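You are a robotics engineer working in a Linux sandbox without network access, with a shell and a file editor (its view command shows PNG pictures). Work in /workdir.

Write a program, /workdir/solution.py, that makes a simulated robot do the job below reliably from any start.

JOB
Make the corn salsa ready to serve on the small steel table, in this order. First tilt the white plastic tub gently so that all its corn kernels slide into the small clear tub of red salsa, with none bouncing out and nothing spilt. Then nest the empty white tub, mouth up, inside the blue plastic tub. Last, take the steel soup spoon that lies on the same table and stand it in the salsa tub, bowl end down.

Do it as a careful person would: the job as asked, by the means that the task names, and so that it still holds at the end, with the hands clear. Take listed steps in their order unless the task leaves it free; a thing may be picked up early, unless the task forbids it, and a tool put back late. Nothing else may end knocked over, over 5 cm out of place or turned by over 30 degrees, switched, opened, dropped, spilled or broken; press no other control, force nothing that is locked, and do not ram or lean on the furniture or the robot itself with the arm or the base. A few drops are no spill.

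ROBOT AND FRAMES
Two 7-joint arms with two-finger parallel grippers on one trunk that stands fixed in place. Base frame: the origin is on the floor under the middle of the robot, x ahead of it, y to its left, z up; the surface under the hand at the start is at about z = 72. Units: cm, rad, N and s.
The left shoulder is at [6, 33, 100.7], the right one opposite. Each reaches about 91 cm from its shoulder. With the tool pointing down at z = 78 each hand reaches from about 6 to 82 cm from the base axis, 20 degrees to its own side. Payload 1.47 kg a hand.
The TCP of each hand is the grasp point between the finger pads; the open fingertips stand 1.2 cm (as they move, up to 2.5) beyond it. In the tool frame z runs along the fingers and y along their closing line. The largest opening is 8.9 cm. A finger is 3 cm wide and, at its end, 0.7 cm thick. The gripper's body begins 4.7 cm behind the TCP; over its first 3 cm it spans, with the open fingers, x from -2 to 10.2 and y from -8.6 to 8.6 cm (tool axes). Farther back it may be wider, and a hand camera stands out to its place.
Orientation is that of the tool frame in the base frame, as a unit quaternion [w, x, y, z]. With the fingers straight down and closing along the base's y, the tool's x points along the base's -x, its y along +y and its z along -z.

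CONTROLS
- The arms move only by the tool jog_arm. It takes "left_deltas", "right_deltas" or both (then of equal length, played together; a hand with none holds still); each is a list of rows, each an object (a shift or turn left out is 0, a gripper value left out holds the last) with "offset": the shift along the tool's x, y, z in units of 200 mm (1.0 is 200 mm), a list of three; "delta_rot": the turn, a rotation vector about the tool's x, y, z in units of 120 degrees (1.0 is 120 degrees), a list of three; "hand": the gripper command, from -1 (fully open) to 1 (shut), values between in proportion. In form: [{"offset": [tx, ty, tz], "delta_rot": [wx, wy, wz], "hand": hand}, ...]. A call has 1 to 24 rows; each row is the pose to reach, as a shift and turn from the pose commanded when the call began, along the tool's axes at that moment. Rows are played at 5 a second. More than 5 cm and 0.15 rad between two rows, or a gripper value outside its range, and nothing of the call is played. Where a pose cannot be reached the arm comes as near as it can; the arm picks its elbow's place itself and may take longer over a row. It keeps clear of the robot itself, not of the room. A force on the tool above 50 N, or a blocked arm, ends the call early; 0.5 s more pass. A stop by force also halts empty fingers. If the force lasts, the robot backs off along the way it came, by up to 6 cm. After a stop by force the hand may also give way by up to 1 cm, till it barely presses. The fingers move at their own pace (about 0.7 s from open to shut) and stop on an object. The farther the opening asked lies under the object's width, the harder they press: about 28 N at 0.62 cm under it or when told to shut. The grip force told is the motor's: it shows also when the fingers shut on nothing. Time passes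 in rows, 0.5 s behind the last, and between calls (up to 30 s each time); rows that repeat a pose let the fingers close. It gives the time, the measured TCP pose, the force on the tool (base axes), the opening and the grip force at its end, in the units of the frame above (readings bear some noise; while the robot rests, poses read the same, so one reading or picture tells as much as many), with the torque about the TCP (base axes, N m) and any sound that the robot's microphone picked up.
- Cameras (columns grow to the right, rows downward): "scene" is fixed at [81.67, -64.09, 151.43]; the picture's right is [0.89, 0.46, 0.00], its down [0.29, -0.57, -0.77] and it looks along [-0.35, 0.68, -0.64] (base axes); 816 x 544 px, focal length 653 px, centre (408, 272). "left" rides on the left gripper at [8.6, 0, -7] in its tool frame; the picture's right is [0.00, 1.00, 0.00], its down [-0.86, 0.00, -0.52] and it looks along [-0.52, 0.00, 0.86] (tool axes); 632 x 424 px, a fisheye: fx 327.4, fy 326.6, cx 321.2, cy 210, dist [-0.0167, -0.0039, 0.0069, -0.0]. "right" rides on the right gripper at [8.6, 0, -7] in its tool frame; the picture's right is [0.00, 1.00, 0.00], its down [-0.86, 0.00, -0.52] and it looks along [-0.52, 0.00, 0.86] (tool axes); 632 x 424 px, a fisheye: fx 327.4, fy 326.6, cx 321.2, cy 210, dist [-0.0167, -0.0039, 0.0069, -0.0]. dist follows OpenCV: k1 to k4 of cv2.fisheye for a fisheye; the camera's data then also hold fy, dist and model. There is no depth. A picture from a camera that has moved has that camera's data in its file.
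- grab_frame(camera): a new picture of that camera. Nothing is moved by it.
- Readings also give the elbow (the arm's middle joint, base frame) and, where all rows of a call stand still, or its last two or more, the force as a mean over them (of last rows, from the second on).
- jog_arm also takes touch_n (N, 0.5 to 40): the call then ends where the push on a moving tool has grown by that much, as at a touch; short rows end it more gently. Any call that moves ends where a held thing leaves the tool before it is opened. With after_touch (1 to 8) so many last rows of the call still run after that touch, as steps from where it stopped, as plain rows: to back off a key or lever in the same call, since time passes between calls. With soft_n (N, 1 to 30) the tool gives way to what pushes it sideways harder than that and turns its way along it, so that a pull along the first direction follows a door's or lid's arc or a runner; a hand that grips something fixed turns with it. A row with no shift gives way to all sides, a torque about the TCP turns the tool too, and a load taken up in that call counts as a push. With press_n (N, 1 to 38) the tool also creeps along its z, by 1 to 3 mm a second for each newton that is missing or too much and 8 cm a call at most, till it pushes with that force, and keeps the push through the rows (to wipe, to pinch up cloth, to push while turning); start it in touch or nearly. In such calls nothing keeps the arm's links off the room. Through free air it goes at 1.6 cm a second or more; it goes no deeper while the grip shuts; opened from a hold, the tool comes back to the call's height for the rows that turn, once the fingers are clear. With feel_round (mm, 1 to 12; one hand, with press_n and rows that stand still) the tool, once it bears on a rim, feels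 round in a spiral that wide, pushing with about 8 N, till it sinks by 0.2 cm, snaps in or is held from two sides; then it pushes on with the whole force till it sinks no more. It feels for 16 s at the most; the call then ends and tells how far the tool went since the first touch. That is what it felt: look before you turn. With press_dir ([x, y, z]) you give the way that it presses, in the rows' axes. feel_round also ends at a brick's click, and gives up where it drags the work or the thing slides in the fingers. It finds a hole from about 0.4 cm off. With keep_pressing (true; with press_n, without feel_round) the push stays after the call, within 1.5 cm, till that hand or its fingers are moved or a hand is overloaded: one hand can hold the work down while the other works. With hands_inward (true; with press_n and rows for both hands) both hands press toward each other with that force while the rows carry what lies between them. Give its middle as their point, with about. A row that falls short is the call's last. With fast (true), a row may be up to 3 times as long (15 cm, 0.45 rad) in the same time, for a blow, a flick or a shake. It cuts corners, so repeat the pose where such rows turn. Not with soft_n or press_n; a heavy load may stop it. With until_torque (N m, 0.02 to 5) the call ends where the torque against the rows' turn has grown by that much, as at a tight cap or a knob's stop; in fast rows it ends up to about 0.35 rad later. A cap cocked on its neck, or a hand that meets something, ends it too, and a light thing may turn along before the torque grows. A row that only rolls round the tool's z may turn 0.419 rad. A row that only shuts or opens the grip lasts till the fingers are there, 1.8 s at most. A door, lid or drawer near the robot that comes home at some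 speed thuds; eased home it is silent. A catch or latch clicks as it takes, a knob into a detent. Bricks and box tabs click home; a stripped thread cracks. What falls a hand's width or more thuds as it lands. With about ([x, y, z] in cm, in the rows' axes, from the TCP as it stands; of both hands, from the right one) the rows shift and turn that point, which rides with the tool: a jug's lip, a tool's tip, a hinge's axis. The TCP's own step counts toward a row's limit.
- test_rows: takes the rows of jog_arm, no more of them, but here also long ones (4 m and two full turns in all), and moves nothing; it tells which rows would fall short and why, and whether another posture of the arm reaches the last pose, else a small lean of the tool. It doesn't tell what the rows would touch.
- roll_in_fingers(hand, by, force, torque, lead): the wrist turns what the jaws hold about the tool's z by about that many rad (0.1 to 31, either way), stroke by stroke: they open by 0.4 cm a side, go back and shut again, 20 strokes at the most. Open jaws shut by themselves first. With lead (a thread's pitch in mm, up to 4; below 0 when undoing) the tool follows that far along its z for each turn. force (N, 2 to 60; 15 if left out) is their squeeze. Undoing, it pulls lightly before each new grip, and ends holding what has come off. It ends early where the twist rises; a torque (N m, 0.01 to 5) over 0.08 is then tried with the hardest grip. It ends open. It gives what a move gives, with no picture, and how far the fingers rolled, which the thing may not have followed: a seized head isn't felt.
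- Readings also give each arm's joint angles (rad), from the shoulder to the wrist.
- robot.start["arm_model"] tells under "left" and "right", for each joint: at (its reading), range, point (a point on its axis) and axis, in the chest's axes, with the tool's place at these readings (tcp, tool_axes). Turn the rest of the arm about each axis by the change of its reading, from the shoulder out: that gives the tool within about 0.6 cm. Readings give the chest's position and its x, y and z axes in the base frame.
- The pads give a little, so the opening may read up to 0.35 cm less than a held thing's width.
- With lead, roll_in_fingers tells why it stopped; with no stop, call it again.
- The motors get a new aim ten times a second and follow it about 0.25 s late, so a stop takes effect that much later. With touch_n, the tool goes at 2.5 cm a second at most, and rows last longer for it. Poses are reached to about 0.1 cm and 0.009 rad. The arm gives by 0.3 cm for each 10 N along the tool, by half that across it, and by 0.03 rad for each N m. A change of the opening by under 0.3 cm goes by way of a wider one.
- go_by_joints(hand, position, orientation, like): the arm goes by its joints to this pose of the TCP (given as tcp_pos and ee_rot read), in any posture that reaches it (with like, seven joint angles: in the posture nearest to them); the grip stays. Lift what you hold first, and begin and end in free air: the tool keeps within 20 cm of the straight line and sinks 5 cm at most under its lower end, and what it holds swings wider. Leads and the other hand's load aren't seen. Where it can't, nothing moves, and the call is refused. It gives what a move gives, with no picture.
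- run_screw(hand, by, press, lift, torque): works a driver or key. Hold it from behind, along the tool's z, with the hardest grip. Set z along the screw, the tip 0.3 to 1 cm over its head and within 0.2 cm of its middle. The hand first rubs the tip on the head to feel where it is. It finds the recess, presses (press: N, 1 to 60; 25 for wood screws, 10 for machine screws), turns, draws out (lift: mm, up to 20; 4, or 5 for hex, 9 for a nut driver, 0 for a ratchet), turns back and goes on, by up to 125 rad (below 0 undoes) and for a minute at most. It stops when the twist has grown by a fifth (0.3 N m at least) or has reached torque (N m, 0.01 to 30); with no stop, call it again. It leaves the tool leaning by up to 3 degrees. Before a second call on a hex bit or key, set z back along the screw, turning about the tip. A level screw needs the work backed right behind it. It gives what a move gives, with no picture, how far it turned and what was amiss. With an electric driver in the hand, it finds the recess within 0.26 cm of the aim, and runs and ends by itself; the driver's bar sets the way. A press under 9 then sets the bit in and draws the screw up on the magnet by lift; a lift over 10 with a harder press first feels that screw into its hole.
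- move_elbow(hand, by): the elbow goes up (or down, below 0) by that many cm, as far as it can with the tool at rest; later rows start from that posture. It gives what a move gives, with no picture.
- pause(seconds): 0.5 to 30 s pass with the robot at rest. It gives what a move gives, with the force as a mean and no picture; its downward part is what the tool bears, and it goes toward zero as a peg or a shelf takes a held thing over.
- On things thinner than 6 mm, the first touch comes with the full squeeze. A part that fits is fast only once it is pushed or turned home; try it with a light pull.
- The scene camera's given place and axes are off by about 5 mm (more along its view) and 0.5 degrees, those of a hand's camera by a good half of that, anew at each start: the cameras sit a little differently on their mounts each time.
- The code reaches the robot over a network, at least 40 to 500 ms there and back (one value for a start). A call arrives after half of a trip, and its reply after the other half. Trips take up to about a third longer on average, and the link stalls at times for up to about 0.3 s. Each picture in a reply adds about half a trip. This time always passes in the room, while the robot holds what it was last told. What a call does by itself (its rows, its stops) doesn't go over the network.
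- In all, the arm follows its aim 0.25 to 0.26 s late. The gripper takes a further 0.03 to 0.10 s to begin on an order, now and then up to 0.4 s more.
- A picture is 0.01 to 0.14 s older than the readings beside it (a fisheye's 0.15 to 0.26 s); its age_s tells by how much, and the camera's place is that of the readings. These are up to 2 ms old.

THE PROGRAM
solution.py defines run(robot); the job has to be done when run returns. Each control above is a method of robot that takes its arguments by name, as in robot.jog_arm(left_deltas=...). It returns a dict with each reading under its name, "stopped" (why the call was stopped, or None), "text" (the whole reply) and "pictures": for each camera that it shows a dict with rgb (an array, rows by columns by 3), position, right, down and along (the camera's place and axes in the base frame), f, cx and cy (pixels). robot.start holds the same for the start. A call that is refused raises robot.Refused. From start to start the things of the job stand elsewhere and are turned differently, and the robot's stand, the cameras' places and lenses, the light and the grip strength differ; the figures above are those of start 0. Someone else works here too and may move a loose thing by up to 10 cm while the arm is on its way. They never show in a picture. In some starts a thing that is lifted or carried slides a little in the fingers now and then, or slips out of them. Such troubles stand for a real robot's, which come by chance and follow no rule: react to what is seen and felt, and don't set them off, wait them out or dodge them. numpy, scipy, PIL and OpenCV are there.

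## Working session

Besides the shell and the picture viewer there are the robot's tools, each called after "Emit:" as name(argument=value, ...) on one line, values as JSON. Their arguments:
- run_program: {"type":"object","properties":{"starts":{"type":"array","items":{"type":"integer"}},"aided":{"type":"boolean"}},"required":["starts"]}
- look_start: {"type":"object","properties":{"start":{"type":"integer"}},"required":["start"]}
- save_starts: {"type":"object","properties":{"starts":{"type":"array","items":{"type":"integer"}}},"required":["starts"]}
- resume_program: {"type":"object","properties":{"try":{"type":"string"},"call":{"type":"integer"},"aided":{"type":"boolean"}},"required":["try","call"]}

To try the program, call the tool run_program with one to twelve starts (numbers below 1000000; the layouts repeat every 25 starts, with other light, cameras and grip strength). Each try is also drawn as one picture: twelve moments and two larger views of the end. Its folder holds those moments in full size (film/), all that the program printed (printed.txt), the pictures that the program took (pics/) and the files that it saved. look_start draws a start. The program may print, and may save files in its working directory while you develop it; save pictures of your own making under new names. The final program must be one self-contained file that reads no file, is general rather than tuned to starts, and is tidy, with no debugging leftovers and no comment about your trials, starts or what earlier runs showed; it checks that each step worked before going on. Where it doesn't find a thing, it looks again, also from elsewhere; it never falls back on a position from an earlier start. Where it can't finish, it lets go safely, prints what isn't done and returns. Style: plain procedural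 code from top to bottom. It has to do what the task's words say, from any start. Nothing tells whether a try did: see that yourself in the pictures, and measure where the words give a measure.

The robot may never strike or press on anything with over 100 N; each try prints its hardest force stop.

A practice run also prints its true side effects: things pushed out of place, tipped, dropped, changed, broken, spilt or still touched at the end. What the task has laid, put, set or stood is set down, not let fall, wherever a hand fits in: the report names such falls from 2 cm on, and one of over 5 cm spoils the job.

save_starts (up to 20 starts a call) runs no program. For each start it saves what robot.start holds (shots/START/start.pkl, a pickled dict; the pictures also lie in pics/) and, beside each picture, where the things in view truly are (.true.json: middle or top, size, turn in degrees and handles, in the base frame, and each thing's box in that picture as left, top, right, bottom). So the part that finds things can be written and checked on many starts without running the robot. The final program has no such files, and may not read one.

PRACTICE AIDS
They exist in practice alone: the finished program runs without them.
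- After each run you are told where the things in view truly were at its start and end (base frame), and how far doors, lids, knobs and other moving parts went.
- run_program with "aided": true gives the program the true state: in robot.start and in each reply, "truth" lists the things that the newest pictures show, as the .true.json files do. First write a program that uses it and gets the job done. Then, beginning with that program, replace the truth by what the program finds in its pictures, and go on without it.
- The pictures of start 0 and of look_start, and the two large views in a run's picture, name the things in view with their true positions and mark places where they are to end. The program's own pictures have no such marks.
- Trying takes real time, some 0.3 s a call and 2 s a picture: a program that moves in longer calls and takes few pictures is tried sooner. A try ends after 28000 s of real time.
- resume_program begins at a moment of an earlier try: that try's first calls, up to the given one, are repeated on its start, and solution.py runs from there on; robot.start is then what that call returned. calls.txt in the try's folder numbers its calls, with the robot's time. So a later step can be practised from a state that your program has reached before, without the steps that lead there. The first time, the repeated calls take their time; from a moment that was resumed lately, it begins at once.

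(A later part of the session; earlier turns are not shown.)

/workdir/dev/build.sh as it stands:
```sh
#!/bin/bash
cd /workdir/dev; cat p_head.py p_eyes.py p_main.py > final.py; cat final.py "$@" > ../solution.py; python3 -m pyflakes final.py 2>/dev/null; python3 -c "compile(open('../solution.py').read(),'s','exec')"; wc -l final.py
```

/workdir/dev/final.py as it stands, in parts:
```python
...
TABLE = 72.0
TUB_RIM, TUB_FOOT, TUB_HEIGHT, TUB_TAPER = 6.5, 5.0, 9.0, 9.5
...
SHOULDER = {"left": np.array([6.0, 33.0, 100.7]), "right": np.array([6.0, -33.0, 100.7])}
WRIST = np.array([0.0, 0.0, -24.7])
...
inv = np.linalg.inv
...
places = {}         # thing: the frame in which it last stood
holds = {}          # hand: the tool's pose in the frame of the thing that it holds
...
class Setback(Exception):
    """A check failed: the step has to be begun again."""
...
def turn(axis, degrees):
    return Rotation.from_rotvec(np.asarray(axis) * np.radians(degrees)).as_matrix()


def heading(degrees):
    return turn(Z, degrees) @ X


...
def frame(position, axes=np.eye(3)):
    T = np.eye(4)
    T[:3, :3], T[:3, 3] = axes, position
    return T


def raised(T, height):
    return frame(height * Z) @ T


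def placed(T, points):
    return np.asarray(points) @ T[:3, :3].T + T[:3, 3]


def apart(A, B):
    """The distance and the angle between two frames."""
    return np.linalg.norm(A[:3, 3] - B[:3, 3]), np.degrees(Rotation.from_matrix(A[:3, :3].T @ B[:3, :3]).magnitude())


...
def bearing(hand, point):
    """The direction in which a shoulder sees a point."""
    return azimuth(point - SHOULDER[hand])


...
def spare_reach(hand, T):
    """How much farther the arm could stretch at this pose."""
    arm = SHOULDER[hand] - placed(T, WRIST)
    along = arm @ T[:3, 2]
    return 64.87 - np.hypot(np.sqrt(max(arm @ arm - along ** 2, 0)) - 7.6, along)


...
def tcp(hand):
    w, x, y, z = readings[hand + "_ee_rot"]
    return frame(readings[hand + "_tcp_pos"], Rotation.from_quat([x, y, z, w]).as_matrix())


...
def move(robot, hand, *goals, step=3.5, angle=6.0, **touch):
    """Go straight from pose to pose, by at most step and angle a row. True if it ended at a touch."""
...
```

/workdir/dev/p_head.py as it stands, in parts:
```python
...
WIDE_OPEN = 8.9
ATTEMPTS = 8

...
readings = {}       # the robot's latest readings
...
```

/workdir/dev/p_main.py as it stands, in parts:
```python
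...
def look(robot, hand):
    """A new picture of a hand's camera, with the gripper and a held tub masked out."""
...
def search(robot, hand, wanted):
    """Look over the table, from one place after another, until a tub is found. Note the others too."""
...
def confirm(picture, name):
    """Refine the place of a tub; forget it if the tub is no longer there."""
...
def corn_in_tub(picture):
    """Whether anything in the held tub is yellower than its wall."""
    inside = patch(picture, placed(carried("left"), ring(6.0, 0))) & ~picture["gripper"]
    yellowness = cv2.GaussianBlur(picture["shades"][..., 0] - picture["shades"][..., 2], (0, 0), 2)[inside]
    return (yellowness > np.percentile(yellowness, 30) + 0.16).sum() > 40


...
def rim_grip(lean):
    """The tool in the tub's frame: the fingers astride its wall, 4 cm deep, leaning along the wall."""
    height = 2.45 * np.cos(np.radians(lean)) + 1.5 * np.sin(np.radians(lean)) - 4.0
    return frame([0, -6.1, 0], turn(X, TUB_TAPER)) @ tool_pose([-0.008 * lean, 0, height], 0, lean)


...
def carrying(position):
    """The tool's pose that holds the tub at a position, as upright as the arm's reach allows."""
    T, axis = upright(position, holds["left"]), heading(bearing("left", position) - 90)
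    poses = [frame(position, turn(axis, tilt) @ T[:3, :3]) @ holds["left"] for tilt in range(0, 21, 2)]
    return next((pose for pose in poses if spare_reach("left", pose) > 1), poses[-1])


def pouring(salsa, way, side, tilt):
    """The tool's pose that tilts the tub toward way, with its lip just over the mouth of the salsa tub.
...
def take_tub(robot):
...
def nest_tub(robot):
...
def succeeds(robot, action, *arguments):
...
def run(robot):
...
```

```bash
cd /workdir/dev; cat p_main.py
```

```text
# ---------------------------------------------------------------- finding

OVERVIEWS = {"left": [tool_pose([62, 16, 107], -10, 42), tool_pose([58, 22, 105], 15, 42),
                      tool_pose([60, 6, 105], -15, 42), tool_pose([70, 28, 106], 0, 45)],
             "right": [tool_pose([44, -28, 106], 42, 38), tool_pose([54, -36, 106], 40, 38),
                       tool_pose([40, -16, 108], 62, 38)]}
SPOON_VIEWS = [tool_pose([44, -20, 94], 0, 15), tool_pose([42, -27, 90], 0, 25),
               tool_pose([38, -32, 92], 55, 25), tool_pose([38, -22, 94], -45, 20)]
SPOON_REGIONS = [([42, -24], [0, 0, 0]), ([64, -21], [22, 3, 8]), ([56, 4], [14, 28, 10])]


def calibrate(robot, hand):
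    """Learn how a camera sits on its mount from where it shows the open fingers."""
    picture = robot.grab_frame(camera=hand)["pictures"][hand]
    picture = prepared(picture, np.zeros(picture["rgb"].shape[:2], bool))
    T = fit([picture], FINGERS, tcp(hand), [0.3, 0.3, 0.3, 0, 0, 0], blurs=(6, 4, 3, 2, 1.4, 1, 0.7, 0.5))
    camera_errors[hand] = (inv(tcp(hand)) @ T)[:3, 3] * (quality([picture], FINGERS, T) > 0.3)


def gauge_hold(picture):
    """Measure anew how the white tub sits in the left hand."""
    outline = placed(inv(holds["left"]), WHOLE_TUB)
    fits = [fit([picture], outline, tcp("left"), [0.1, 0.08, 0.1, 0.5, 1, 0.5], blurs=(2, 1.4, 1, 0.7))]
    fits += [fit([picture], outline, tcp("left"), [slide, 0.05, slide, 0.3, 12 * slide, 0.3],
                 blurs=(8, 6, 4, 3, 2, 1.4, 1, 0.7)) for slide in (0.5, 1.0)]
    best = max(fits, key=lambda T: quality([picture], outline, T))
    if quality([picture], outline, best) < 0.18:
        raise Setback("the white tub cannot be made out in the hand")
    hold = holds["left"] @ inv(best) @ tcp("left")
    holds["left"] = frame([0, 0, 0], turn(Z, -90 - azimuth(hold[:3, 1]))) @ hold


def look(robot, hand):
    """A new picture of a hand's camera, with the gripper and a held tub masked out."""
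    picture = dict(robot.grab_frame(camera=hand)["pictures"][hand])
    picture["position"] = picture["position"] - tcp(hand)[:3, :3] @ camera_errors[hand]
    picture["gripper"] = behind_gripper(picture, tcp(hand), opening(hand))
    picture = prepared(picture, picture["gripper"])
    if hand == "left" and hand in holds:
        gauge_hold(picture)
        picture = prepared(picture, picture["gripper"] | patch(picture, placed(carried(hand), TUB_BODY)))
    return picture


def has_colour(picture, name, T):
    """Whether the inside of a tub's circle has the colour of that tub."""
    inside = patch(picture, placed(T, TUBS[name][0] * [0.9, 0.9, 1])) & (picture["clear"] > 0)
    if not inside.any():
        return False
    red, green, blue = cv2.GaussianBlur(picture["shades"], (0, 0), 1.5)[inside].T
    blueness, redness = np.median(green - red), np.percentile(red - green - 0.6 * (green - blue), 70)
    return name == ("blue tub" if blueness > 0.15 else "salsa" if redness > 0.23 else "white tub")


def match(picture, name, guesses):
    """The frame near one of some guesses in which a picture shows a tub best, or None."""
    circle, _, doubt = TUBS[name]
    outline = strokes(circle)
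    fits = [fit([picture], outline, T, [0.4, 0.4, doubt, 0, 0, 0]) for T in guesses]
    fits = [T for T in fits if has_colour(picture, name, T) and quality([picture], outline, T) > 0.32]
    return max(fits, key=lambda T: quality([picture], outline, T), default=None)


def search(robot, hand, wanted):
    """Look over the table, from one place after another, until a tub is found. Note the others too."""
    for view in OVERVIEWS[hand]:
        if wanted in places:
            return
        move(robot, hand, view)
        picture = look(robot, hand)
        for name in [name for name in TUBS if name not in places]:
            circle, height, _ = TUBS[name]
            guesses = sweep([picture], [strokes(circle)], height, [72, 3], 40, count=24, cell=0.16)
            T = match(picture, name, [T for T in guesses if has_colour(picture, name, T)][:4])
            if T is not None:
                places[name] = frame([*T[:2, 3], height])
    if wanted not in places:
        raise Setback(f"the {wanted} was not found")


def confirm(picture, name):
    """Refine the place of a tub; forget it if the tub is no longer there."""
    last = places.pop(name)
    T = match(picture, name, [last])
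    if T is None:
        raise Setback(f"the {name} is not where it was seen")
    places[name] = frame([*T[:2, 3], last[2, 3]], last[:3, :3])


def corn_in_tub(picture):
    """Whether anything in the held tub is yellower than its wall."""
    inside = patch(picture, placed(carried("left"), ring(6.0, 0))) & ~picture["gripper"]
    yellowness = cv2.GaussianBlur(picture["shades"][..., 0] - picture["shades"][..., 2], (0, 0), 2)[inside]
    return (yellowness > np.percentile(yellowness, 30) + 0.16).sum() > 40


def likeness(pictures, parts, T):
    """The geometric mean of the qualities of a thing's parts: high only if each of them shows."""
    return np.prod([max(quality(pictures, part, T), 0) for part in parts]) ** (1 / len(parts))


def missed(kind, T):
    """How often this has gone wrong at about this frame."""
    return sum(kind == other and apart(T, F)[0] < 2 and apart(T, F)[1] < 8 for other, F in misses)


def search_spoon(robot):
    """Look for the spoon from four sides, over one part of the table after another."""
    set_fingers(robot, "right", WIDE_OPEN)
    for centre, shift in SPOON_REGIONS:
        pictures = []
        for view in SPOON_VIEWS:
            move(robot, "right", frame(shift) @ view)
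            pictures.append(look(robot, "right"))
        fits = [fit(pictures, np.concatenate(SPOON), T, [0.15, 0.1, 0.1, 0, 0, 1], blurs=(1.4, 1, 0.7, 0.5))
                for T in sweep(pictures, SPOON, TABLE, centre, 20, yaws=range(0, 360, 2), count=6)]
        scores = [likeness(pictures, SPOON, T) * 0.8 ** missed("look", T) for T in fits]
        if max(scores, default=0) > 0.15:
            places["spoon"] = fits[np.argmax(scores)]
            return
    raise Setback("the spoon was not found")


def confirm_spoon(picture, least):
    """Refine the place of the spoon from close by."""
    T = fit([picture], np.concatenate(SPOON), places["spoon"], [0.3, 0.2, 0.1, 0, 0, 1.5])
    if likeness([picture], HANDLE, T) < least:
        misses.append(("look", places["spoon"]))
        raise Setback("the spoon is not where it was seen")
    places["spoon"] = frame([*T[:2, 3], TABLE], T[:3, :3])


def spoon_stands(picture, salsa, way):
    """Whether the spoon's handle shows above the salsa tub, leaning roughly toward way."""
    leaning = frame([-1.0, 0, -9.7], turn(Z, 180) @ turn(Y, 64)) @ frame(-SPOON_TIP)
    sides = [placed(leaning, side[side[:, 0, 0] < 0]) for side in HANDLE]
    fits = [fit([picture], np.concatenate(sides), frame(salsa, turn(Z, way + aside)), [0.6, 0.4, 0.3, 3, 3, 8],
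                blurs=(6, 4, 3, 2, 1.4, 1, 0.7)) for aside in (0, -20, 20)]
    return max(likeness([picture], sides, T) for T in fits) > 0.34


# ---------------------------------------------------------------- the white tub

def rim_grip(lean):
    """The tool in the tub's frame: the fingers astride its wall, 4 cm deep, leaning along the wall."""
    height = 2.45 * np.cos(np.radians(lean)) + 1.5 * np.sin(np.radians(lean)) - 4.0
    return frame([0, -6.1, 0], turn(X, TUB_TAPER)) @ tool_pose([-0.008 * lean, 0, height], 0, lean)


def upright(position, hold, aside=0):
    """The tub at a position, turned so that the wrist lies toward the shoulder."""
    return frame(position, turn(Z, bearing("left", position) - azimuth(-placed(hold, WRIST)) + aside))


def carrying(position):
    """The tool's pose that holds the tub at a position, as upright as the arm's reach allows."""
    T, axis = upright(position, holds["left"]), heading(bearing("left", position) - 90)
    poses = [frame(position, turn(axis, tilt) @ T[:3, :3]) @ holds["left"] for tilt in range(0, 21, 2)]
    return next((pose for pose in poses if spare_reach("left", pose) > 1), poses[-1])


def pouring(salsa, way, side, tilt):
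    """The tool's pose that tilts the tub toward way, with its lip just over the mouth of the salsa tub.

    The fingers hold the rim side degrees from its highest point; the wrist stays above the things around.
    """
    ahead, axes = heading(way), turn(heading(way + 90), tilt)
    lip, foot = axes @ (TUB_RIM * ahead), axes @ (TUB_FOOT * ahead - TUB_HEIGHT * Z)
    mouth = salsa - 1.6 * ahead + (1.0 + max(0, lip[2] - foot[2])) * Z - lip
    pose = frame(mouth, axes @ turn(Z, way - 90 + side)) @ holds["left"]
    return raised(pose, max(0, TABLE + 14.3 - placed(pose, [0, 0, -29])[2]))


def take_tub(robot):
    set_fingers(robot, "left", 3.6)
    search(robot, "left", "white tub")
    aside = (0, -30, 30)[missed("rim", places["white tub"]) % 3]
    for lean in range(35, 56, 5):
        grip = rim_grip(lean)
        if spare_reach("left", upright(places["white tub"][:3, 3], grip, aside) @ grip) > 1.5:
            break
    for height in (12, 5.4):
        move(robot, "left", raised(upright(places["white tub"][:3, 3], grip, aside) @ grip, height))
        confirm(look(robot, "left"), "white tub")
    tub = upright(places["white tub"][:3, 3], grip, aside)
    if move(robot, "left", tub @ grip, step=0.6, touch_n=5):
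        misses.append(("rim", places["white tub"]))
        raise Setback("the fingers met something at the rim of the white tub")
    set_fingers(robot, "left", 0)
    holds["left"] = inv(tub) @ tcp("left")
    check_grip(robot, "left")
    move(robot, "left", raised(tcp("left"), 13), step=1, angle=3)
    look(robot, "left")


def pour_corn(robot):
    if "left" not in holds:
        take_tub(robot)
    search(robot, "left", "salsa")
    salsa = places["salsa"][:3, 3]
    move(robot, "left", carrying(salsa + 14 * heading(bearing("left", salsa) + 70) + 11.8 * Z), step=2, angle=3.5)
    confirm(look(robot, "left"), "salsa")

    salsa = places["salsa"][:3, 3]
    way = bearing("left", salsa) + 137 - np.degrees(np.arcsin(holds["left"][0, 2]))
    for side in (25, 15, 0):
        if min(spare_reach("left", pouring(salsa, way, side, tilt)) for tilt in range(66, 137, 5)) > 2:
            break

    def tilt_tub(first, last, pace):
        tilts = np.linspace(first, last, 1 + abs(last - first) // 2)[1:]
        move(robot, "left", *[pouring(salsa, way, side, tilt) for tilt in tilts], step=0.5 * pace, angle=1.01 * pace)

    move(robot, "left", raised(pouring(salsa, way, side, 40), 1.5), step=2, angle=3.5)
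    tilt_tub(40, 66, pace=2)
    tilt = 66
    try:
        while tilt < 146:
            picture = look(robot, "left")
            if tilt >= 126 and not corn_in_tub(picture):
                break
            confirm(picture, "salsa")
            if np.linalg.norm(places["salsa"][:3, 3] - salsa) > 1.2:
                raise Setback("the salsa is no longer under the lip of the white tub")
            tilt_tub(tilt, tilt + 10, pace=0.5)
            tilt += 10
    finally:
        if "left" in holds:
            tilt_tub(tilt, 40, pace=3)
    move(robot, "left", carrying(carried("left")[:3, 3] + 3 * Z), step=2, angle=3.5)
    if corn_in_tub(look(robot, "left")):
        raise Setback("there is still corn in the white tub")


def nest_tub(robot):
    if "left" not in holds:
        take_tub(robot)
    search(robot, "left", "blue tub")
    blue = places["blue tub"][:3, 3]
    beside = carrying(blue + 13 * heading(bearing("left", blue) + 90) + 13 * Z)
    move(robot, "left", beside, step=2, angle=3.5)
    confirm(look(robot, "left"), "blue tub")

    blue = places["blue tub"][:3, 3]
    move(robot, "left", carrying(blue + 11.5 * Z), step=2, angle=3.5)
    look(robot, "left")
    move(robot, "left", carrying(blue + 10.5 * Z), step=0.5)
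    seated = (move(robot, "left", carrying(blue + 5 * Z), step=0.5, touch_n=3)
              or move(robot, "left", carrying(blue + 2 * Z), step=0.2, touch_n=3))
    if not seated or carried("left")[2, 3] > blue[2] + NESTED_RISE + 2:
        raise Setback("the white tub did not seat in the blue one")
    del holds["left"], places["white tub"]
    set_fingers(robot, "left", 2.4)

    seat = frame(blue + NESTED_RISE * Z)
    for view in (raised(tcp("left"), 11), raised(beside, 2)):
        move(robot, "left", view, step=1.5)
        picture = look(robot, "left")
        T = fit([picture], WHOLE_TUB, seat, [0.3, 0.3, 0.6, 2, 2, 0], blurs=(6, 4, 3, 2, 1.4, 1, 0.7))
        if quality([picture], WHOLE_TUB, T) > 0.16 and has_colour(picture, "white tub", T):
            places["white tub"] = T
            if abs(T[2, 3] - seat[2, 3]) < 1.2:
                return
    raise Setback("the white tub does not sit in the blue one")


# ---------------------------------------------------------------- the spoon

def bend_wrist(robot, backward):
    """Bend the right wrist forward, or backward for grips that have the camera on the robot's side."""
    poses = {False: tool_pose([48, -30, 108], 4, 45), True: tool_pose([48, -30, 108], 184, -45)}
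    postures = {False: [[0.2, -0.3, -0.1, 2.3, 0, 1, 0]],
                True: [[0.2, -0.3, 0, 2.5, roll, -0.8, 0] for roll in (2.7, -2.7)]}
    if (readings["right_joint angles"][5] < 0) != backward:
        move(robot, "right", poses[not backward])
        change_posture(robot, "right", poses[backward], *postures[backward])


def handle_grip(lean, along, roll):
    """The tool in the spoon's frame: the fingertips on the table, astride the handle, the camera over its end."""
    sine, cosine = np.sin(np.radians(lean)), np.cos(np.radians(lean))
    return (frame(2.15 * abs(np.sin(np.radians(roll))) * Z, turn(X, roll))
            @ tool_pose([2.45 * sine - along, 0, 2.45 * cosine + 1.5 * abs(sine)], 180, lean))


def room(pose):
    """The least gap between the tubs and the camera or the knuckles of a hand at a pose."""
    corners = placed(pose, [[x, y, -6] for x in (4, 7, 10.2) for y in (-2.2, 2.2)]
                     + [[x, y, -4.5] for x in (-1.5, 1.5) for y in (-6.3, 6.3)])
    gaps = [9.0]
    for name, radius in (("salsa", SALSA_RIM), ("white tub", TUB_RIM)):
        if name in places:
            offsets = corners - places[name][:3, 3]
            gaps += list(np.maximum(np.hypot(offsets[:, 0], offsets[:, 1]) - radius, offsets[:, 2]))
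    return min(gaps)


def take_spoon(robot):
    bend_wrist(robot, backward=False)
    search_spoon(robot)
    spoon = places["spoon"]
    grips = [handle_grip(lean, along, roll) for roll in (0, 12, -12) for lean, along in ((-10, 3.3), (15, 4.2))]
    grip = max(grips, key=lambda grip: (-missed("grip", spoon @ grip), min(room(spoon @ grip), 0.7)))
    backward = bool(spoon[:3, 0] @ heading(bearing("right", (spoon @ grip)[:3, 3])) > 0)
    move(robot, "right", raised(tcp("right"), 8))
    set_fingers(robot, "right", 2.9)
    bend_wrist(robot, backward)

    move(robot, "right", raised(spoon @ grip, 22), raised(spoon @ grip, 14))
    confirm_spoon(look(robot, "right"), 0.2)
    move(robot, "right", raised(places["spoon"] @ grip, 8))
    confirm_spoon(look(robot, "right"), 0.2)
    if not move(robot, "right", raised(places["spoon"] @ grip, 2.5), step=0.5, touch_n=3):
        confirm_spoon(look(robot, "right"), 0.17)
        move(robot, "right", raised(places["spoon"] @ grip, -1), step=0.25, touch_n=3)
    if tcp("right")[2, 3] > TABLE + grip[2, 3] + 0.4:
        misses.append(("grip", spoon @ grip))
        raise Setback("the hand met something above the spoon")
    set_fingers(robot, "right", 0)
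    holds["right"] = inv(places["spoon"]) @ tcp("right")
    check_grip(robot, "right")

    above = raised(tcp("right"), 22)
    move(robot, "right", raised(tcp("right"), 9), step=1)
    move(robot, "right", above, step=2.5)
    if backward:
        move(robot, "right", tool_pose(above[:3, 3], bearing("right", above[:3, 3]) + 120, 0))


def dipping(tip, way, pitch):
    """The tool's pose that holds the spoon with its tip at a point, its handle raised and leaning toward way."""
    return frame(tip, turn(Z, way + 180) @ turn(Y, pitch)) @ frame(-SPOON_TIP) @ holds["right"]


def stand_spoon(robot):
    if "right" not in holds:
        take_spoon(robot)
    search(robot, "right", "salsa")
    way = bearing("right", places["salsa"][:3, 3]) + 35
    ahead = heading(way)
    for back, height, pitch in ((15, 8, 48), (11, 3, 52)):
        move(robot, "right", dipping(places["salsa"][:3, 3] - back * ahead + height * Z, way, pitch))
        confirm(look(robot, "right"), "salsa")

    salsa = places["salsa"][:3, 3]
    entry = salsa + (-0.2, -2.2, 1.8)[missed("dip", places["salsa"]) % 3] * ahead
    move(robot, "right", dipping(entry + 2 * Z, way, 76), step=2)
    if not move(robot, "right", dipping(entry - 7 * Z, way, 76), step=0.5, touch_n=2):
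        move(robot, "right", dipping(entry - 11 * Z, way, 76), step=0.2, touch_n=2)
    if placed(carried("right"), SPOON_TIP)[2] > TABLE + 3:
        misses.append(("dip", places["salsa"]))
        raise Setback("the spoon did not reach the bottom of the salsa")
    if not has_colour(look(robot, "right"), "salsa", places["salsa"]):
        raise Setback("the salsa does not show round the spoon")
    del holds["right"], places["spoon"]
    set_fingers(robot, "right", 3.2)
    move(robot, "right", tcp("right") @ frame(-7 * Z), step=1.5)

    for back, height, aside in ((10, 18, 0), (12, 12, 20), (14, 16, -10)):
        move(robot, "right", tool_pose(salsa - back * heading(way + aside) + height * Z, way + aside, 45))
        if spoon_stands(look(robot, "right"), salsa, way):
            return
    raise Setback("the spoon does not show standing in the salsa")


# ---------------------------------------------------------------- the job

def ready_hand(robot, hand, corner, pose, posture):
    """Turn a hand's camera to the front, with room for all its joints, and calibrate it."""
    move(robot, hand, frame(corner, tcp(hand)[:3, :3]))
    swing(robot, hand, pose)
    change_posture(robot, hand, pose, posture)
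    set_fingers(robot, hand, WIDE_OPEN)
    calibrate(robot, hand)


def get_ready(robot):
    ready_hand(robot, "right", [38, -30, 112], tool_pose([46, -26, 100], 0, 22), [0.2, 0, 0, 2.3, 0, 0.7, 0])
    move(robot, "right", tool_pose([34, -58, 106], -40, 22))
    ready_hand(robot, "left", [42, 30, 112], OVERVIEWS["left"][0], [0.2, 0, 0, 2.2, -0.2, 0.35, 0.3])


def clear_left_hand(robot):
    move(robot, "left", tool_pose([55, 32, 104], -60, 55))


def put_back(robot, hand):
    """Set what a hand holds down where it was taken, and rise."""
    back_off(robot, hand)
    if hand in holds:
        place = places[CARGO[hand]]
        above, down = [carrying(place[:3, 3] + height * Z) if hand == "left" else raised(place @ holds[hand], height)
                       for height in (14, -1)]
        move(robot, hand, above, step=2, angle=3.5)
        move(robot, hand, down, step=0.4, touch_n=3)
        if carried(hand)[2, 3] < place[2, 3] + 2:
            del holds[hand]
        back_off(robot, hand)


def succeeds(robot, action, *arguments):
    try:
        action(robot, *arguments)
    except (Setback, robot.Refused) as reason:
        print(f"{action.__name__}: {reason}")
        return False
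    return True


def run(robot):
    for memory in (readings, camera_errors, places, holds, misses):
        memory.clear()
    readings.update(robot.start)
    steps = [(get_ready, "left", "getting the hands ready"),
             (pour_corn, "left", "pouring the corn into the salsa"),
             (nest_tub, "left", "nesting the white tub in the blue one"),
             (clear_left_hand, "left", "taking the left hand away"),
             (stand_spoon, "right", "standing the spoon in the salsa")]
    for number, (step, hand, _) in enumerate(steps):
        for _ in range(ATTEMPTS):
            if succeeds(robot, step):
                break
            succeeds(robot, back_off, hand)
        else:
            succeeds(robot, put_back, hand)
            print("Not done: " + ", ".join(wording for _, _, wording in steps[number:]) + ".")
            return
    print("The corn is in the salsa, the white tub is in the blue one, and the spoon stands in the salsa.")
```

```bash
cd /workdir/dev; cat p_log.py; cat digest.py; cat keep.sh; cat h2.py; cat t_spoon.py
```

```text
# ======== dev shim
import json, sys, time
LOG=open('log.txt','w')
def log(*a): print(*a,file=LOG,flush=True)
TR={}; NCALL=[0]; KN={}
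def chain(): 
    f=sys._getframe(2); n=[]
    while f:
        if f.f_globals is globals() and f.f_code.co_name not in('g','succeeds','run','_run','look','move','set_fingers'): n.append(f.f_code.co_name)
        f=f.f_back
    return '<'.join(n)
def wrap_robot(robot):
    for name in ('jog_arm','grab_frame','pause','go_by_joints','test_rows','move_elbow'):
        def w(f,name):
            def g(**k):
                try: r=f(**k)
                except robot.Refused as e: NCALL[0]+=1; log('REFUSED',name,str(e)[:300]); raise
                NCALL[0]+=1
                if name in('jog_arm','go_by_joints'):
                    h=k.get('hand') or ('left' if 'left_deltas' in k else 'right')
                    log(NCALL[0],name[:3],h,r['clock'],r[h+'_tcp_pos'],'w',r[h+'_grip_width'],'q',np.round(r[h+'_joint angles'],1).tolist(),'elb',np.round(r[h+'_elbow']).astype(int).tolist(),'F',r[h+'_force'],chain(),(r['stopped'] or '')[:80],*[l[:100] for l in r['text'].split('\n') if 'sound' in l.lower() or 'heard' in l.lower()])
                if name=='grab_frame':
                    cam=k['camera']; now={}
                    for t in r.get('truth',[]):
                        if t['name'] in('salsa tub','soup spoon','plastic tub'): now.setdefault(t['name'],[]).append([t['centre'],t['tilt'],t['yaw']])
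                    KN.clear(); KN.update(now)
                    log('PIC',json.dumps(dict(n=NCALL[0],cam=cam,tag=chain(),tcp=tcp(cam).round(4).tolist() if cam!='scene' else None,truth=now,H=holds[cam].round(4).tolist() if cam in holds else None,err=camera_errors[cam].round(3).tolist() if cam in camera_errors else None,places={k:v.round(3).tolist() for k,v in places.items()})))
                return r
            return g
        setattr(robot,name,w(getattr(robot,name),name))
QS=[]
def spy(name,after):
    f=globals()[name]
    def g(*a,**k):
        n=len(QS)
        try: r=f(*a,**k)
        except Setback as e: log('  FAIL',name,e,np.round(QS[n:],2).tolist()); raise
        after(a,r,QS[n:]); return r
    globals()[name]=g
def err(T,kind):
    return min((np.round(T[:2,3]-c[:2],2).tolist() for c,_,_ in KN.get(kind,[])),key=np.linalg.norm,default=None)
spy('quality',lambda a,r,q: QS.append(r))
spy('match',lambda a,r,q: log('  match',a[1],'q %.2f'%max(q,default=0),None if r is None else (r[:3,3].round(2).tolist(),err(r,'salsa tub' if a[1]=='salsa' else 'plastic tub'))))
spy('gauge_hold',lambda a,r,q: log('  hold q %.2f lean %.1f roll %.1f'%(q[-1],np.degrees(np.arcsin(holds['left'][0,2])),np.degrees(np.arcsin(holds['left'][2,1]))),holds['left'][:3,3].round(2),'err',err(carried('left')@frame(-4.5*Z),'plastic tub'),'tilt %.0f'%np.degrees(np.arccos(carried('left')[2,2]))))
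spy('likeness',lambda a,r,q: log('  likeness %.2f'%r,a[2][:3,3].round(1),'%.0f'%azimuth(a[2][:3,0]),KN.get('soup spoon','')))
spy('corn_in_tub',lambda a,r,q: log('  corn',r))
spy('calibrate',lambda a,r,q: log('  calib',np.round(q,2),camera_errors[a[1]].round(2)))
spy('nest_tub',lambda a,r,q: log('  nested',np.round(q[-1],2),(places['white tub']-places['blue tub'])[:3,3].round(2)))
_run=run
def run(robot):
    wrap_robot(robot); t=time.process_time(); _run(robot); log('cpu',time.process_time()-t)
import sys,re,json,glob,numpy as np
for r in sys.argv[1:]:
    L=open(r+'/log.txt').read().split('\n'); out=[r.split('/')[-1]]
    cal=[l.split(None,1)[1] for l in L if l.startswith('  calib')]
    q={}; e={}
    for l in L:
        m=re.match(r'  match (\w+).* q ([\d.]+) (.*)',l)
        if m:
            q.setdefault(m[1],[]).append(float(m[2]))
            v=eval(m[3]); 
            if v and v[1]: e.setdefault(m[1],[]).append(np.hypot(*v[1]))
    out+=['%s q%.2f e%.1f'%(k,min(v),max(e.get(k,[0]))) for k,v in q.items()]
    H=[re.match(r'  hold q ([\d.]+) lean ([-\d.]+) roll ([-\d.]+).* err (.*) tilt',l) for l in L if l.startswith('  hold')]
    if H: out.append('hold q%.2f lean %.0f..%.0f e%.1f'%(min(float(m[1]) for m in H),max(float(m[2]) for m in H),min(float(m[2]) for m in H),max(np.hypot(*(eval(m[4]) or [0,0])) for m in H)))
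    out.append('corn '+''.join(l.split()[1][0] for l in L if l.startswith('  corn')))
    out+=[l.strip() for l in L if l.startswith('  nested')]
    groups=[]; tag=None
    for l in L:
        if l.startswith('PIC'): tag=json.loads(l[4:])['tag']; groups.append([tag,[]])
        if l.startswith('  likeness'): groups[-1][1].append(float(l.split()[1]))
    s=''
    for tag,v in groups:
        if not v: continue
        v=sorted(v)[::-1]
        s+=' S%.2f/%.2f'%tuple((v+[0])[:2]) if 'search_spoon' in tag else ' up%.2f'%v[0] if tag.startswith('stand') else ' %.2f'%v[0]
    out.append('spoon'+s)
    last=[json.loads(l[4:]) for l in L if l.startswith('PIC')][-1]['truth'].get('soup spoon')
    if last: out.append('tilt %s'%last[0][1])
    print(' | '.join(out))
    for l in L:
        if 'REFUSED' in l or 'sound' in l.lower() or 'heard' in l.lower() or ('stopped' in l and 'changed' not in l): print('    ',l[:230])
    for l in open(r+'/printed.txt').read().split('\n'):
        if l and not l.startswith('The corn is in'): print('    >',l[:200])
#!/bin/bash
# copy run pictures + logs to /workdir/data
mkdir -p /workdir/data
for r in /workdir/runs/*; do n=$(basename $r); if [ -d $r/pics ] && [ -f $r/log.txt ] && [ ! -d /workdir/data/$n ] && [ $(ls $r/pics | wc -l) -gt 6 ]; then mkdir -p /workdir/data/$n/img; cp $r/pics/* /workdir/data/$n/img/; cp $r/log.txt /workdir/data/$n/; fi; done
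import sys,glob,json,time,re
sys.path.insert(0,'/workdir/dev')
import numpy as np, cv2
from pics import pics
import geo
np.set_printoptions(linewidth=200,suppress=True)
exec(open('/workdir/dev/final.py').read())
NEW=[r for r in sorted(glob.glob('/workdir/data/*')) if int(r.split('/')[-1][:3])>=18]
def widths(run):
    w={'left':8.9,'right':8.9}; out={}
    for l in open(run+'/log.txt'):
        m=re.match(r'\d+ (jog|go_) (left|right) .*? w ([\d.]+)',l)
        if m: w[m[2]]=float(m[3])
        if l.startswith('PIC'): d=json.loads(l[4:]); out[d['n']]=dict(w)
    return out
def cases(pat,runs=None,sel=slice(None)):
    for r in runs or NEW:
        w=widths(r)
        for d in pics(r,pat)[sel]:
            p=geo.loadpic(d['file']); d['run']=r.split('/')[-1]; d['w']=w[d['n']].get(d['cam']); K=d['tcp']=np.array(d['tcp'])
            p['position']=p['position']-K[:3,:3]@np.array(d['err'] or [0,0,0]); p['gripper']=hid=behind_gripper(p,K,d['w'])
            if d['cam']=='left' and d['H']: hid=hid|patch(p,placed(K@inv(np.array(d['H'])),TUB_BODY))
            yield d,prepared(p,hid)
def draw(p,outline,T,col,img=None):
    img=p['rgb'].copy() if img is None else img
    px=project(p,placed(T,outline))
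    for a,b in px: cv2.line(img,(int(a.real*16),int(a.imag*16)),(int(b.real*16),int(b.imag*16)),col,1,cv2.LINE_AA,4)
    return img
def montage(ims,cols,w=None,f='/tmp/a.png'):
    if w: ims=[cv2.resize(i,(w,int(w*ims[0].shape[0]/ims[0].shape[1])),interpolation=cv2.INTER_AREA) for i in ims]
    while len(ims)%cols: ims.append(np.zeros_like(ims[0]))
    cv2.imwrite(f,np.vstack([np.hstack(ims[i:i+cols]) for i in range(0,len(ims),cols)])[...,::-1])
def label(im,t): cv2.putText(im,t,(4,16),0,.55,(255,255,0),1,cv2.LINE_AA); return im

# ======== spoon only, with forced grips
FORCE={'n':0}
def pour_corn(robot):
    set_fingers(robot,'left',3.6); search(robot,'left','salsa')
def nest_tub(robot): pass
```

```bash
cd /workdir/dev; cp p_main.py p_main_v1.py; python3 - <<'EOF'
s=open('p_main.py').read()
a=s.index('def pouring(salsa, way, side, tilt):'); b=s.index('def take_tub(robot):')
s=s[:a]+'''def pouring(salsa, side, aside, tilt):
    """The tool's pose that tilts the tub with its lip just over the mouth of the salsa tub.

    The fingers hold the rim side degrees from its highest point, and the tub points aside degrees
    farther toward the shoulder. The wrist stays above the things around. While the tilt is too
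    small for corn to leave, the hand keeps back from where it could not reach.
    """
    way = bearing("left", salsa) + 137 + aside - np.degrees(np.arcsin(holds["left"][0, 2]))
    ahead, axes = heading(way), turn(heading(way + 90), tilt)
    lip, foot = axes @ (TUB_RIM * ahead), axes @ (TUB_FOOT * ahead - TUB_HEIGHT * Z)
    mouth = salsa - 1.6 * ahead + (1.0 + max(0, lip[2] - foot[2])) * Z - lip
    pose = frame(mouth, axes @ turn(Z, way - 90 + side)) @ holds["left"]
    pose = raised(pose, max(0, TABLE + 14.3 - placed(pose, [0, 0, -29])[2]))
    short = max(0, 3 - spare_reach("left", pose)) if tilt < 70 else 0
    return frame(-short * heading(bearing("left", placed(pose, WRIST)))) @ pose


'''+s[b:]
a=s.index('def pour_corn(robot):'); b=s.index('def nest_tub(robot):')
s=s[:a]+'''def tip_out(robot, salsa):
    """Tilt the held tub over the salsa, slowly and stage by stage until it is empty, and tilt it back."""
    def spare(manner):
        return min(5, *[spare_reach("left", pouring(salsa, *manner, tilt)) for tilt in range(76, 132, 5)])

    def tilt_tub(first, last, pace):
        tilts = np.linspace(first, last, 1 + abs(last - first) // 2)[1:]
        move(robot, "left", *[pouring(salsa, *manner, tilt) for tilt in tilts], step=0.5 * pace, angle=1.01 * pace)

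    manner = max([(25, 0), (15, 0), (15, 10), (5, 10), (5, 20)], key=spare)
    move(robot, "left", raised(pouring(salsa, *manner, 40), 1.5), step=2, angle=3.5)
    tilt_tub(40, 66, pace=2)
    tilt = 66
    try:
        while tilt < 146:
            picture = look(robot, "left")
            if tilt >= 126 and not corn_in_tub(picture):
                break
            confirm(picture, "salsa")
            if np.linalg.norm(places["salsa"][:3, 3] - salsa) > 1.2:
                raise Setback("the salsa is no longer under the lip of the white tub")
            tilt_tub(tilt, tilt + 10, pace=0.5)
            tilt += 10
    finally:
        if "left" in holds:
            tilt_tub(tilt, 40, pace=3)
            move(robot, "left", raised(tcp("left"), 1.5))


def pour_corn(robot):
    if "left" not in holds:
        take_tub(robot)
    search(robot, "left", "salsa")
    salsa = places["salsa"][:3, 3]
    beside = salsa + 14 * heading(bearing("left", salsa) + 70) + 11.8 * Z
    move(robot, "left", carrying(beside), step=2, angle=3.5)
    picture = look(robot, "left")
    if corn_in_tub(picture):
        confirm(picture, "salsa")
        tip_out(robot, places["salsa"][:3, 3])
        move(robot, "left", carrying(beside), step=2, angle=3.5)
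        if corn_in_tub(look(robot, "left")):
            raise Setback("there is still corn in the white tub")


'''+s[b:]
open('p_main.py','w').write(s)
EOF
./build.sh p_log.py
cat > e10.py <<'EOF'
exec(open('/workdir/dev/final.py').read())
np.set_printoptions(linewidth=220,suppress=True,precision=1)
def slid(lean0,lean):
    g=rim_grip(lean0)
    # turn about the pad point (about 1 cm beyond the TCP)
    P=frame([0,0,1.0])
    return g@P@frame([0,0,0],turn(Y,-(lean0-lean)*SGN))@inv(P)
for SGN in (1,-1):
    if abs(np.degrees(np.arcsin(slid(35,20)[0,2]))-20)<2: break
for d in (56,64,70,74,77,80,83):
  for lean0,lean in ((35,35),(35,15),(45,45),(55,55)):
    salsa=SHOULDER['left']+d*heading(-38); salsa[2]=82.2
    holds['left']=rim_grip(lean0)
    def spare(manner):
        return min(5, *[spare_reach("left", pouring(salsa, *manner, tilt)) for tilt in range(76, 132, 5)])
    manner = max([(25, 0), (15, 0), (15, 10), (5, 10), (5, 20)], key=spare)
    holds['left']=slid(lean0,lean)
    print(d,lean0,lean,manner,np.array([spare_reach('left',pouring(salsa,*manner,t)) for t in (40,50,60,68,70,76,86,96,106,116,126,136,146)]),'jump %.1f'%apart(pouring(salsa,*manner,68),pouring(salsa,*manner,70))[0],'beside %.1f'%spare_reach('left',carrying(salsa + 14 * heading(bearing("left", salsa) + 70) + 11.8 * Z)))
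EOF
python3 e10.py
```

```text
792 final.py
56 35 35 (25, 0) [20.8 22.5 23.9 24.9 25.1 25.6 25.9 25.8 25.3 24.4 23.2 22.7 23. ] jump 0.4 beside 25.3
56 35 15 (25, 0) [14.6 17.5 20.2 22.1 22.5 23.6 24.9 25.5 25.6 25.  24.7 24.9 25. ] jump 0.4 beside 19.6
56 45 45 (25, 0) [24.9 25.8 26.4 26.8 26.9 26.9 26.7 26.  25.1 23.9 22.6 21.2 21.3] jump 0.4 beside 27.8
56 55 55 (25, 0) [29.2 29.3 29.3 29.  28.9 28.6 27.7 26.5 25.1 23.5 22.  20.4 19.3] jump 0.4 beside 29.5
64 35 35 (25, 0) [13.2 14.7 16.1 17.  17.2 17.7 18.1 18.1 17.8 17.1 16.2 15.8 16. ] jump 0.4 beside 17.6
64 35 15 (25, 0) [ 6.9  9.7 12.4 14.2 14.7 15.8 17.1 18.  18.2 17.9 17.7 17.9 17.9] jump 0.4 beside 12.1
64 45 45 (25, 0) [17.2 18.  18.6 18.9 19.  19.1 18.9 18.3 17.6 16.6 15.5 14.3 14.3] jump 0.4 beside 20.0
64 55 55 (25, 0) [21.5 21.5 21.4 21.1 21.  20.7 19.9 18.8 17.5 16.2 14.7 13.3 12.4] jump 0.4 beside 21.6
70 35 35 (25, 0) [ 7.4  8.9 10.2 11.1 11.3 11.8 12.2 12.3 12.1 11.5 10.7 10.4 10.6] jump 0.4 beside 11.8
70 35 15 (25, 0) [ 2.9  3.9  6.5  8.3  8.8  9.9 11.3 12.2 12.5 12.3 12.2 12.4 12.4] jump 0.4 beside 6.3
70 45 45 (25, 0) [11.4 12.1 12.7 13.  13.  13.1 13.  12.5 11.8 11.  10.   8.9  9. ] jump 0.4 beside 14.1
70 55 55 (25, 0) [15.7 15.6 15.4 15.2 15.1 14.8 14.  12.9 11.8 10.5  9.2  7.9  7.1] jump 0.4 beside 15.7
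74 35 35 (25, 0) [3.5 5.  6.3 7.1 7.3 7.8 8.3 8.4 8.2 7.8 7.  6.7 6.9] jump 0.4 beside 7.9
74 35 15 (25, 0) [2.9 2.9 3.  4.4 4.8 5.9 7.4 8.3 8.7 8.6 8.5 8.7 8.7] jump 0.4 beside 2.5
74 45 45 (25, 0) [7.6 8.2 8.7 9.  9.1 9.2 9.  8.6 8.  7.2 6.3 5.3 5.3] jump 0.4 beside 10.2
74 55 55 (15, 0) [14.1 13.9 13.7 13.4 13.3 13.  12.2 11.3 10.3  9.1  8.   6.9  6.6] jump 0.4 beside 11.8
77 35 35 (15, 0) [3.2 4.5 5.7 6.5 6.6 7.1 7.5 7.6 7.4 7.  6.3 6.3 6.5] jump 0.4 beside 5.0
77 35 15 (15, 0) [2.8 2.9 3.  3.1 3.6 4.7 6.1 7.1 7.5 7.4 7.5 7.7 7.6] jump 0.4 beside 1.2
77 45 45 (15, 0) [7.2 7.8 8.2 8.4 8.4 8.5 8.3 7.9 7.3 6.6 5.8 5.2 5.3] jump 0.4 beside 7.3
77 55 55 (15, 10) [ 9.2  9.8 10.2 10.5 10.5 10.6 10.6 10.4 10.   9.5  8.8  8.   7.9] jump 0.4 beside 8.8
80 35 35 (15, 10) [2.9 3.  3.  3.9 4.2 5.  6.1 6.9 7.3 7.4 7.1 7.3 7.5] jump 0.4 beside 2.0
80 35 15 (15, 10) [2.8 2.9 3.  3.  1.7 3.1 5.1 6.5 7.5 7.9 8.3 8.5 8.4] jump 1.6 beside 1.3
80 45 45 (15, 10) [3.  3.7 4.8 5.6 5.8 6.2 6.8 7.1 7.2 7.  6.6 6.3 6.5] jump 0.4 beside 4.3
80 55 55 (15, 10) [6.3 6.8 7.2 7.5 7.5 7.6 7.6 7.4 7.1 6.6 5.9 5.2 5.1] jump 0.4 beside 5.9
83 35 35 (5, 20) [2.9 3.  3.  3.  2.9 3.8 5.2 6.4 7.4 8.  8.3 8.8 9. ] jump 0.4 beside 1.2
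83 35 15 (5, 20) [2.8 2.9 3.  3.  0.6 2.1 4.2 6.  7.4 8.3 9.2 9.6 9.3] jump 2.7 beside 0.7
83 45 45 (5, 10) [3.  3.  3.8 4.5 4.6 5.  5.4 5.7 5.8 5.6 5.2 5.4 5.5] jump 0.4 beside 1.3
83 55 55 (5, 20) [3.3 4.2 5.  5.5 5.6 6.  6.5 7.  7.3 7.4 7.2 7.2 7.4] jump 0.4 beside 2.9
```

```bash
cd /workdir/dev; python3 - <<'EOF'
s=open('p_main.py').read()
s=s.replace("+ 0.16).sum() > 40","+ 0.16).sum() > 100")
a=s.index('def run(robot):')
s=s[:a]+'''def run(robot):
    for memory in (readings, camera_errors, places, holds, misses):
        memory.clear()
    readings.update(robot.start)
    steps = [(get_ready, "left", None),
             (pour_corn, "left", "pouring the corn into the salsa"),
             (nest_tub, "left", "nesting the white tub in the blue one"),
             (clear_left_hand, "left", None),
             (stand_spoon, "right", "standing the spoon in the salsa")]
    for number, (step, hand, _) in enumerate(steps):
        for attempt in range(1, ATTEMPTS + 1):
            if succeeds(robot, step):
                break
            succeeds(robot, back_off if attempt % 3 else put_back, hand)
        else:
            print("Not done: " + ", ".join(wording for _, _, wording in steps[number:] if wording) + ".")
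            return
    print("The corn is in the salsa, the white tub is in the blue one, and the spoon stands in the salsa.")
'''
open('p_main.py','w').write(s)
s=open('p_head.py').read()
s=s.replace("ATTEMPTS = 8","ATTEMPTS = 9")
open('p_head.py','w').write(s)
EOF
./build.sh p_log.py
```

```text
791 final.py
```

Emit:
run_program(starts=[88,113,138], aided=true)

```text
start 88: the program ran to its end; ended at 222 s after 91 calls; force stops 0; side effects: none; picture: runs/021_start88/film.png
truly, at the start (base frame, cm): plastic tub middle [77.0, 24.7, 76.5], turned 95.0 degrees; salsa tub middle [67.5, -12.9, 77.1], turned -179.0 degrees; plastic tub middle [74.5, 3.1, 76.5], turned 170.0 degrees; soup spoon middle [37.9, -32.5, 72.9], turned 162.0 degrees; sealed chilli powder jar middle [31.0, 3.0, 81.5], turned 90.0 degrees; tostada middle [39.5, -12.1, 76.5], turned 30.0 degrees
truly, at the end (base frame, cm): plastic tub middle [74.6, 3.0, 79.6], turned 64.0 degrees; salsa tub middle [67.5, -12.9, 77.1], turned -179.0 degrees; plastic tub middle [74.5, 3.0, 76.5], turned 169.0 degrees; soup spoon middle [69.6, -10.1, 80.2], turned -125.0 degrees; tortilla middle [71.3, -25.7, 72.2]; foil ball middle [56.0, 20.0, 74.3], turned 120.0 degrees; tostada middle [39.5, -12.1, 76.5], turned 30.0 degrees; tostada middle [39.8, -12.0, 75.8], turned -20.0 degrees; tostada middle [39.3, -11.6, 75.1], turned -70.0 degrees; tostada middle [39.8, -12.0, 74.4], turned -120.0 degrees; tostada middle [39.2, -12.1, 73.7], turned -170.0 degrees; tostada middle [39.9, -11.8, 73.0], turned 140.0 degrees; tostada middle [39.1, -11.9, 72.3], turned 90.0 degrees; sealed napkin pack middle [47.0, 5.5, 77.0], turned 102.0 degrees; green bucket middle [97.0, -29.0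, 83.5], turned 140.0 degrees; sealed chilli powder jar middle [31.0, 3.0, 81.5], turned 90.0 degrees
truly, parts that move: bucket handle turns from 93 (shut) to -93 (open) degrees: 93 at the start, 93 to 93 on the way, 93 at the end
The corn is in the salsa, the white tub is in the blue one, and the spoon stands in the salsa.

start 113: the program ran to its end; ended at 218 s after 90 calls; force stops 0; side effects: none; picture: runs/021_start113/film.png
truly, at the start (base frame, cm): plastic tub middle [77.0, 24.7, 76.5], turned 95.0 degrees; salsa tub middle [67.5, -12.9, 77.1], turned -179.0 degrees; plastic tub middle [74.5, 3.1, 76.5], turned 170.0 degrees; soup spoon middle [37.9, -32.5, 72.9], turned 162.0 degrees; tostada middle [39.5, -12.1, 76.5], turned 30.0 degrees; sealed chilli powder jar middle [31.0, 3.0, 81.5], turned 90.0 degrees; tostada middle [39.8, -12.0, 75.8], turned -20.0 degrees
truly, at the end (base frame, cm): plastic tub middle [74.7, 3.0, 79.4], turned 71.0 degrees; salsa tub middle [67.5, -12.9, 77.1], turned -179.0 degrees; plastic tub middle [74.7, 3.0, 76.5], turned 169.0 degrees; soup spoon middle [69.6, -9.8, 80.5], turned -128.0 degrees; tortilla middle [71.3, -25.7, 72.2]; foil ball middle [56.0, 20.0, 74.3], turned 120.0 degrees; tostada middle [39.5, -12.1, 76.5], turned 30.0 degrees; tostada middle [39.8, -12.0, 75.8], turned -20.0 degrees; tostada middle [39.3, -11.6, 75.1], turned -70.0 degrees; tostada middle [39.8, -12.0, 74.4], turned -120.0 degrees; tostada middle [39.2, -12.1, 73.7], turned -170.0 degrees; tostada middle [39.9, -11.8, 73.0], turned 140.0 degrees; tostada middle [39.1, -11.9, 72.3], turned 90.0 degrees; sealed napkin pack middle [47.0, 5.5, 77.0], turned 102.0 degrees; green bucket middle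 [97.0, -29.0, 83.5], turned 140.0 degrees; sealed chilli powder jar middle [31.0, 3.0, 81.5], turned 90.0 degrees
truly, parts that move: bucket handle turns from 93 (shut) to -93 (open) degrees: 93 at the start, 93 to 93 on the way, 93 at the end
The corn is in the salsa, the white tub is in the blue one, and the spoon stands in the salsa.

start 138: the program ran to its end; ended at 216 s after 90 calls; force stops 0; side effects: none; picture: runs/021_start138/film.png
truly, at the start (base frame, cm): plastic tub middle [77.0, 24.7, 76.5], turned 95.0 degrees; salsa tub middle [67.5, -12.9, 77.1], turned -179.0 degrees; plastic tub middle [74.5, 3.1, 76.5], turned 170.0 degrees; soup spoon middle [37.9, -32.5, 72.9], turned 162.0 degrees; tostada middle [39.5, -12.1, 76.5], turned 30.0 degrees; sealed chilli powder jar middle [31.0, 3.0, 81.5], turned 90.0 degrees; tostada middle [39.8, -12.0, 75.8], turned -20.0 degrees; tostada middle [39.3, -11.6, 75.1], turned -70.0 degrees; tostada middle [39.8, -12.0, 74.4], turned -120.0 degrees; tostada middle [39.2, -12.1, 73.7], turned -170.0 degrees; tostada middle [39.9, -11.8, 73.0], turned 140.0 degrees; tostada middle [39.1, -11.9, 72.3], turned 90.0 degrees; sealed napkin pack middle [47.0, 5.5, 77.0], turned 102.0 degrees
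truly, at the end (base frame, cm): plastic tub middle [74.6, 3.2, 79.6], turned 75.0 degrees; salsa tub middle [67.5, -12.9, 77.1], turned -179.0 degrees; plastic tub middle [74.6, 3.2, 76.5], turned 168.0 degrees; soup spoon middle [69.4, -10.1, 80.1], turned -126.0 degrees; tortilla middle [71.3, -25.7, 72.2]; foil ball middle [56.0, 20.0, 74.3], turned 120.0 degrees; tostada middle [39.5, -12.1, 76.5], turned 30.0 degrees; tostada middle [39.8, -12.0, 75.8], turned -20.0 degrees; tostada middle [39.3, -11.6, 75.1], turned -70.0 degrees; tostada middle [39.8, -12.0, 74.4], turned -120.0 degrees; tostada middle [39.2, -12.1, 73.7], turned -170.0 degrees; tostada middle [39.9, -11.8, 73.0], turned 140.0 degrees; sealed napkin pack middle [47.0, 5.5, 77.0], turned 102.0 degrees; green bucket middle [97.0, -29.0, 83.5], turned 140.0 degrees; bucket handle middle [104.3, -20.2, 92.4], turned to 93.0 degrees (shut 93.0, open -93.0); sealed chilli powder jar middle [31.0, 3.0, 81.5], turned 90.0 degrees
truly, parts that move: bucket handle turns from 93 (shut) to -93 (open) degrees: 93 at the start, 93 to 93 on the way, 93 at the end
The corn is in the salsa, the white tub is in the blue one, and the spoon stands in the salsa.
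```

```bash
cd /workdir; dev/keep.sh; python3 dev/digest.py runs/021_*
```

```text
021_start113 | white q0.56 e0.6 | blue q0.77 e0.3 | salsa q0.53 e0.6 | hold q0.35 lean 35..34 e0.3 | corn TFF | nested 0.33 [0.26 0.04 2.95] | spoon S0.31/0.20 0.33 0.37 0.35 up0.44 | tilt 64
021_start138 | white q0.50 e0.5 | blue q0.69 e0.1 | salsa q0.43 e0.6 | hold q0.29 lean 36..34 e0.4 | corn TFF | nested 0.28 [0.17 0.14 3.04] | spoon S0.37/0.17 0.34 0.35 0.35 up0.49 | tilt 63
021_start88 | white q0.56 e0.6 | blue q0.78 e0.3 | salsa q0.42 e0.4 | hold q0.33 lean 34..26 e0.3 | corn TFF | nested 0.31 [ 0.1  -0.09  3.17] | spoon S0.39/0.18 0.38 0.37 0.38 up0.45 | tilt 63
```

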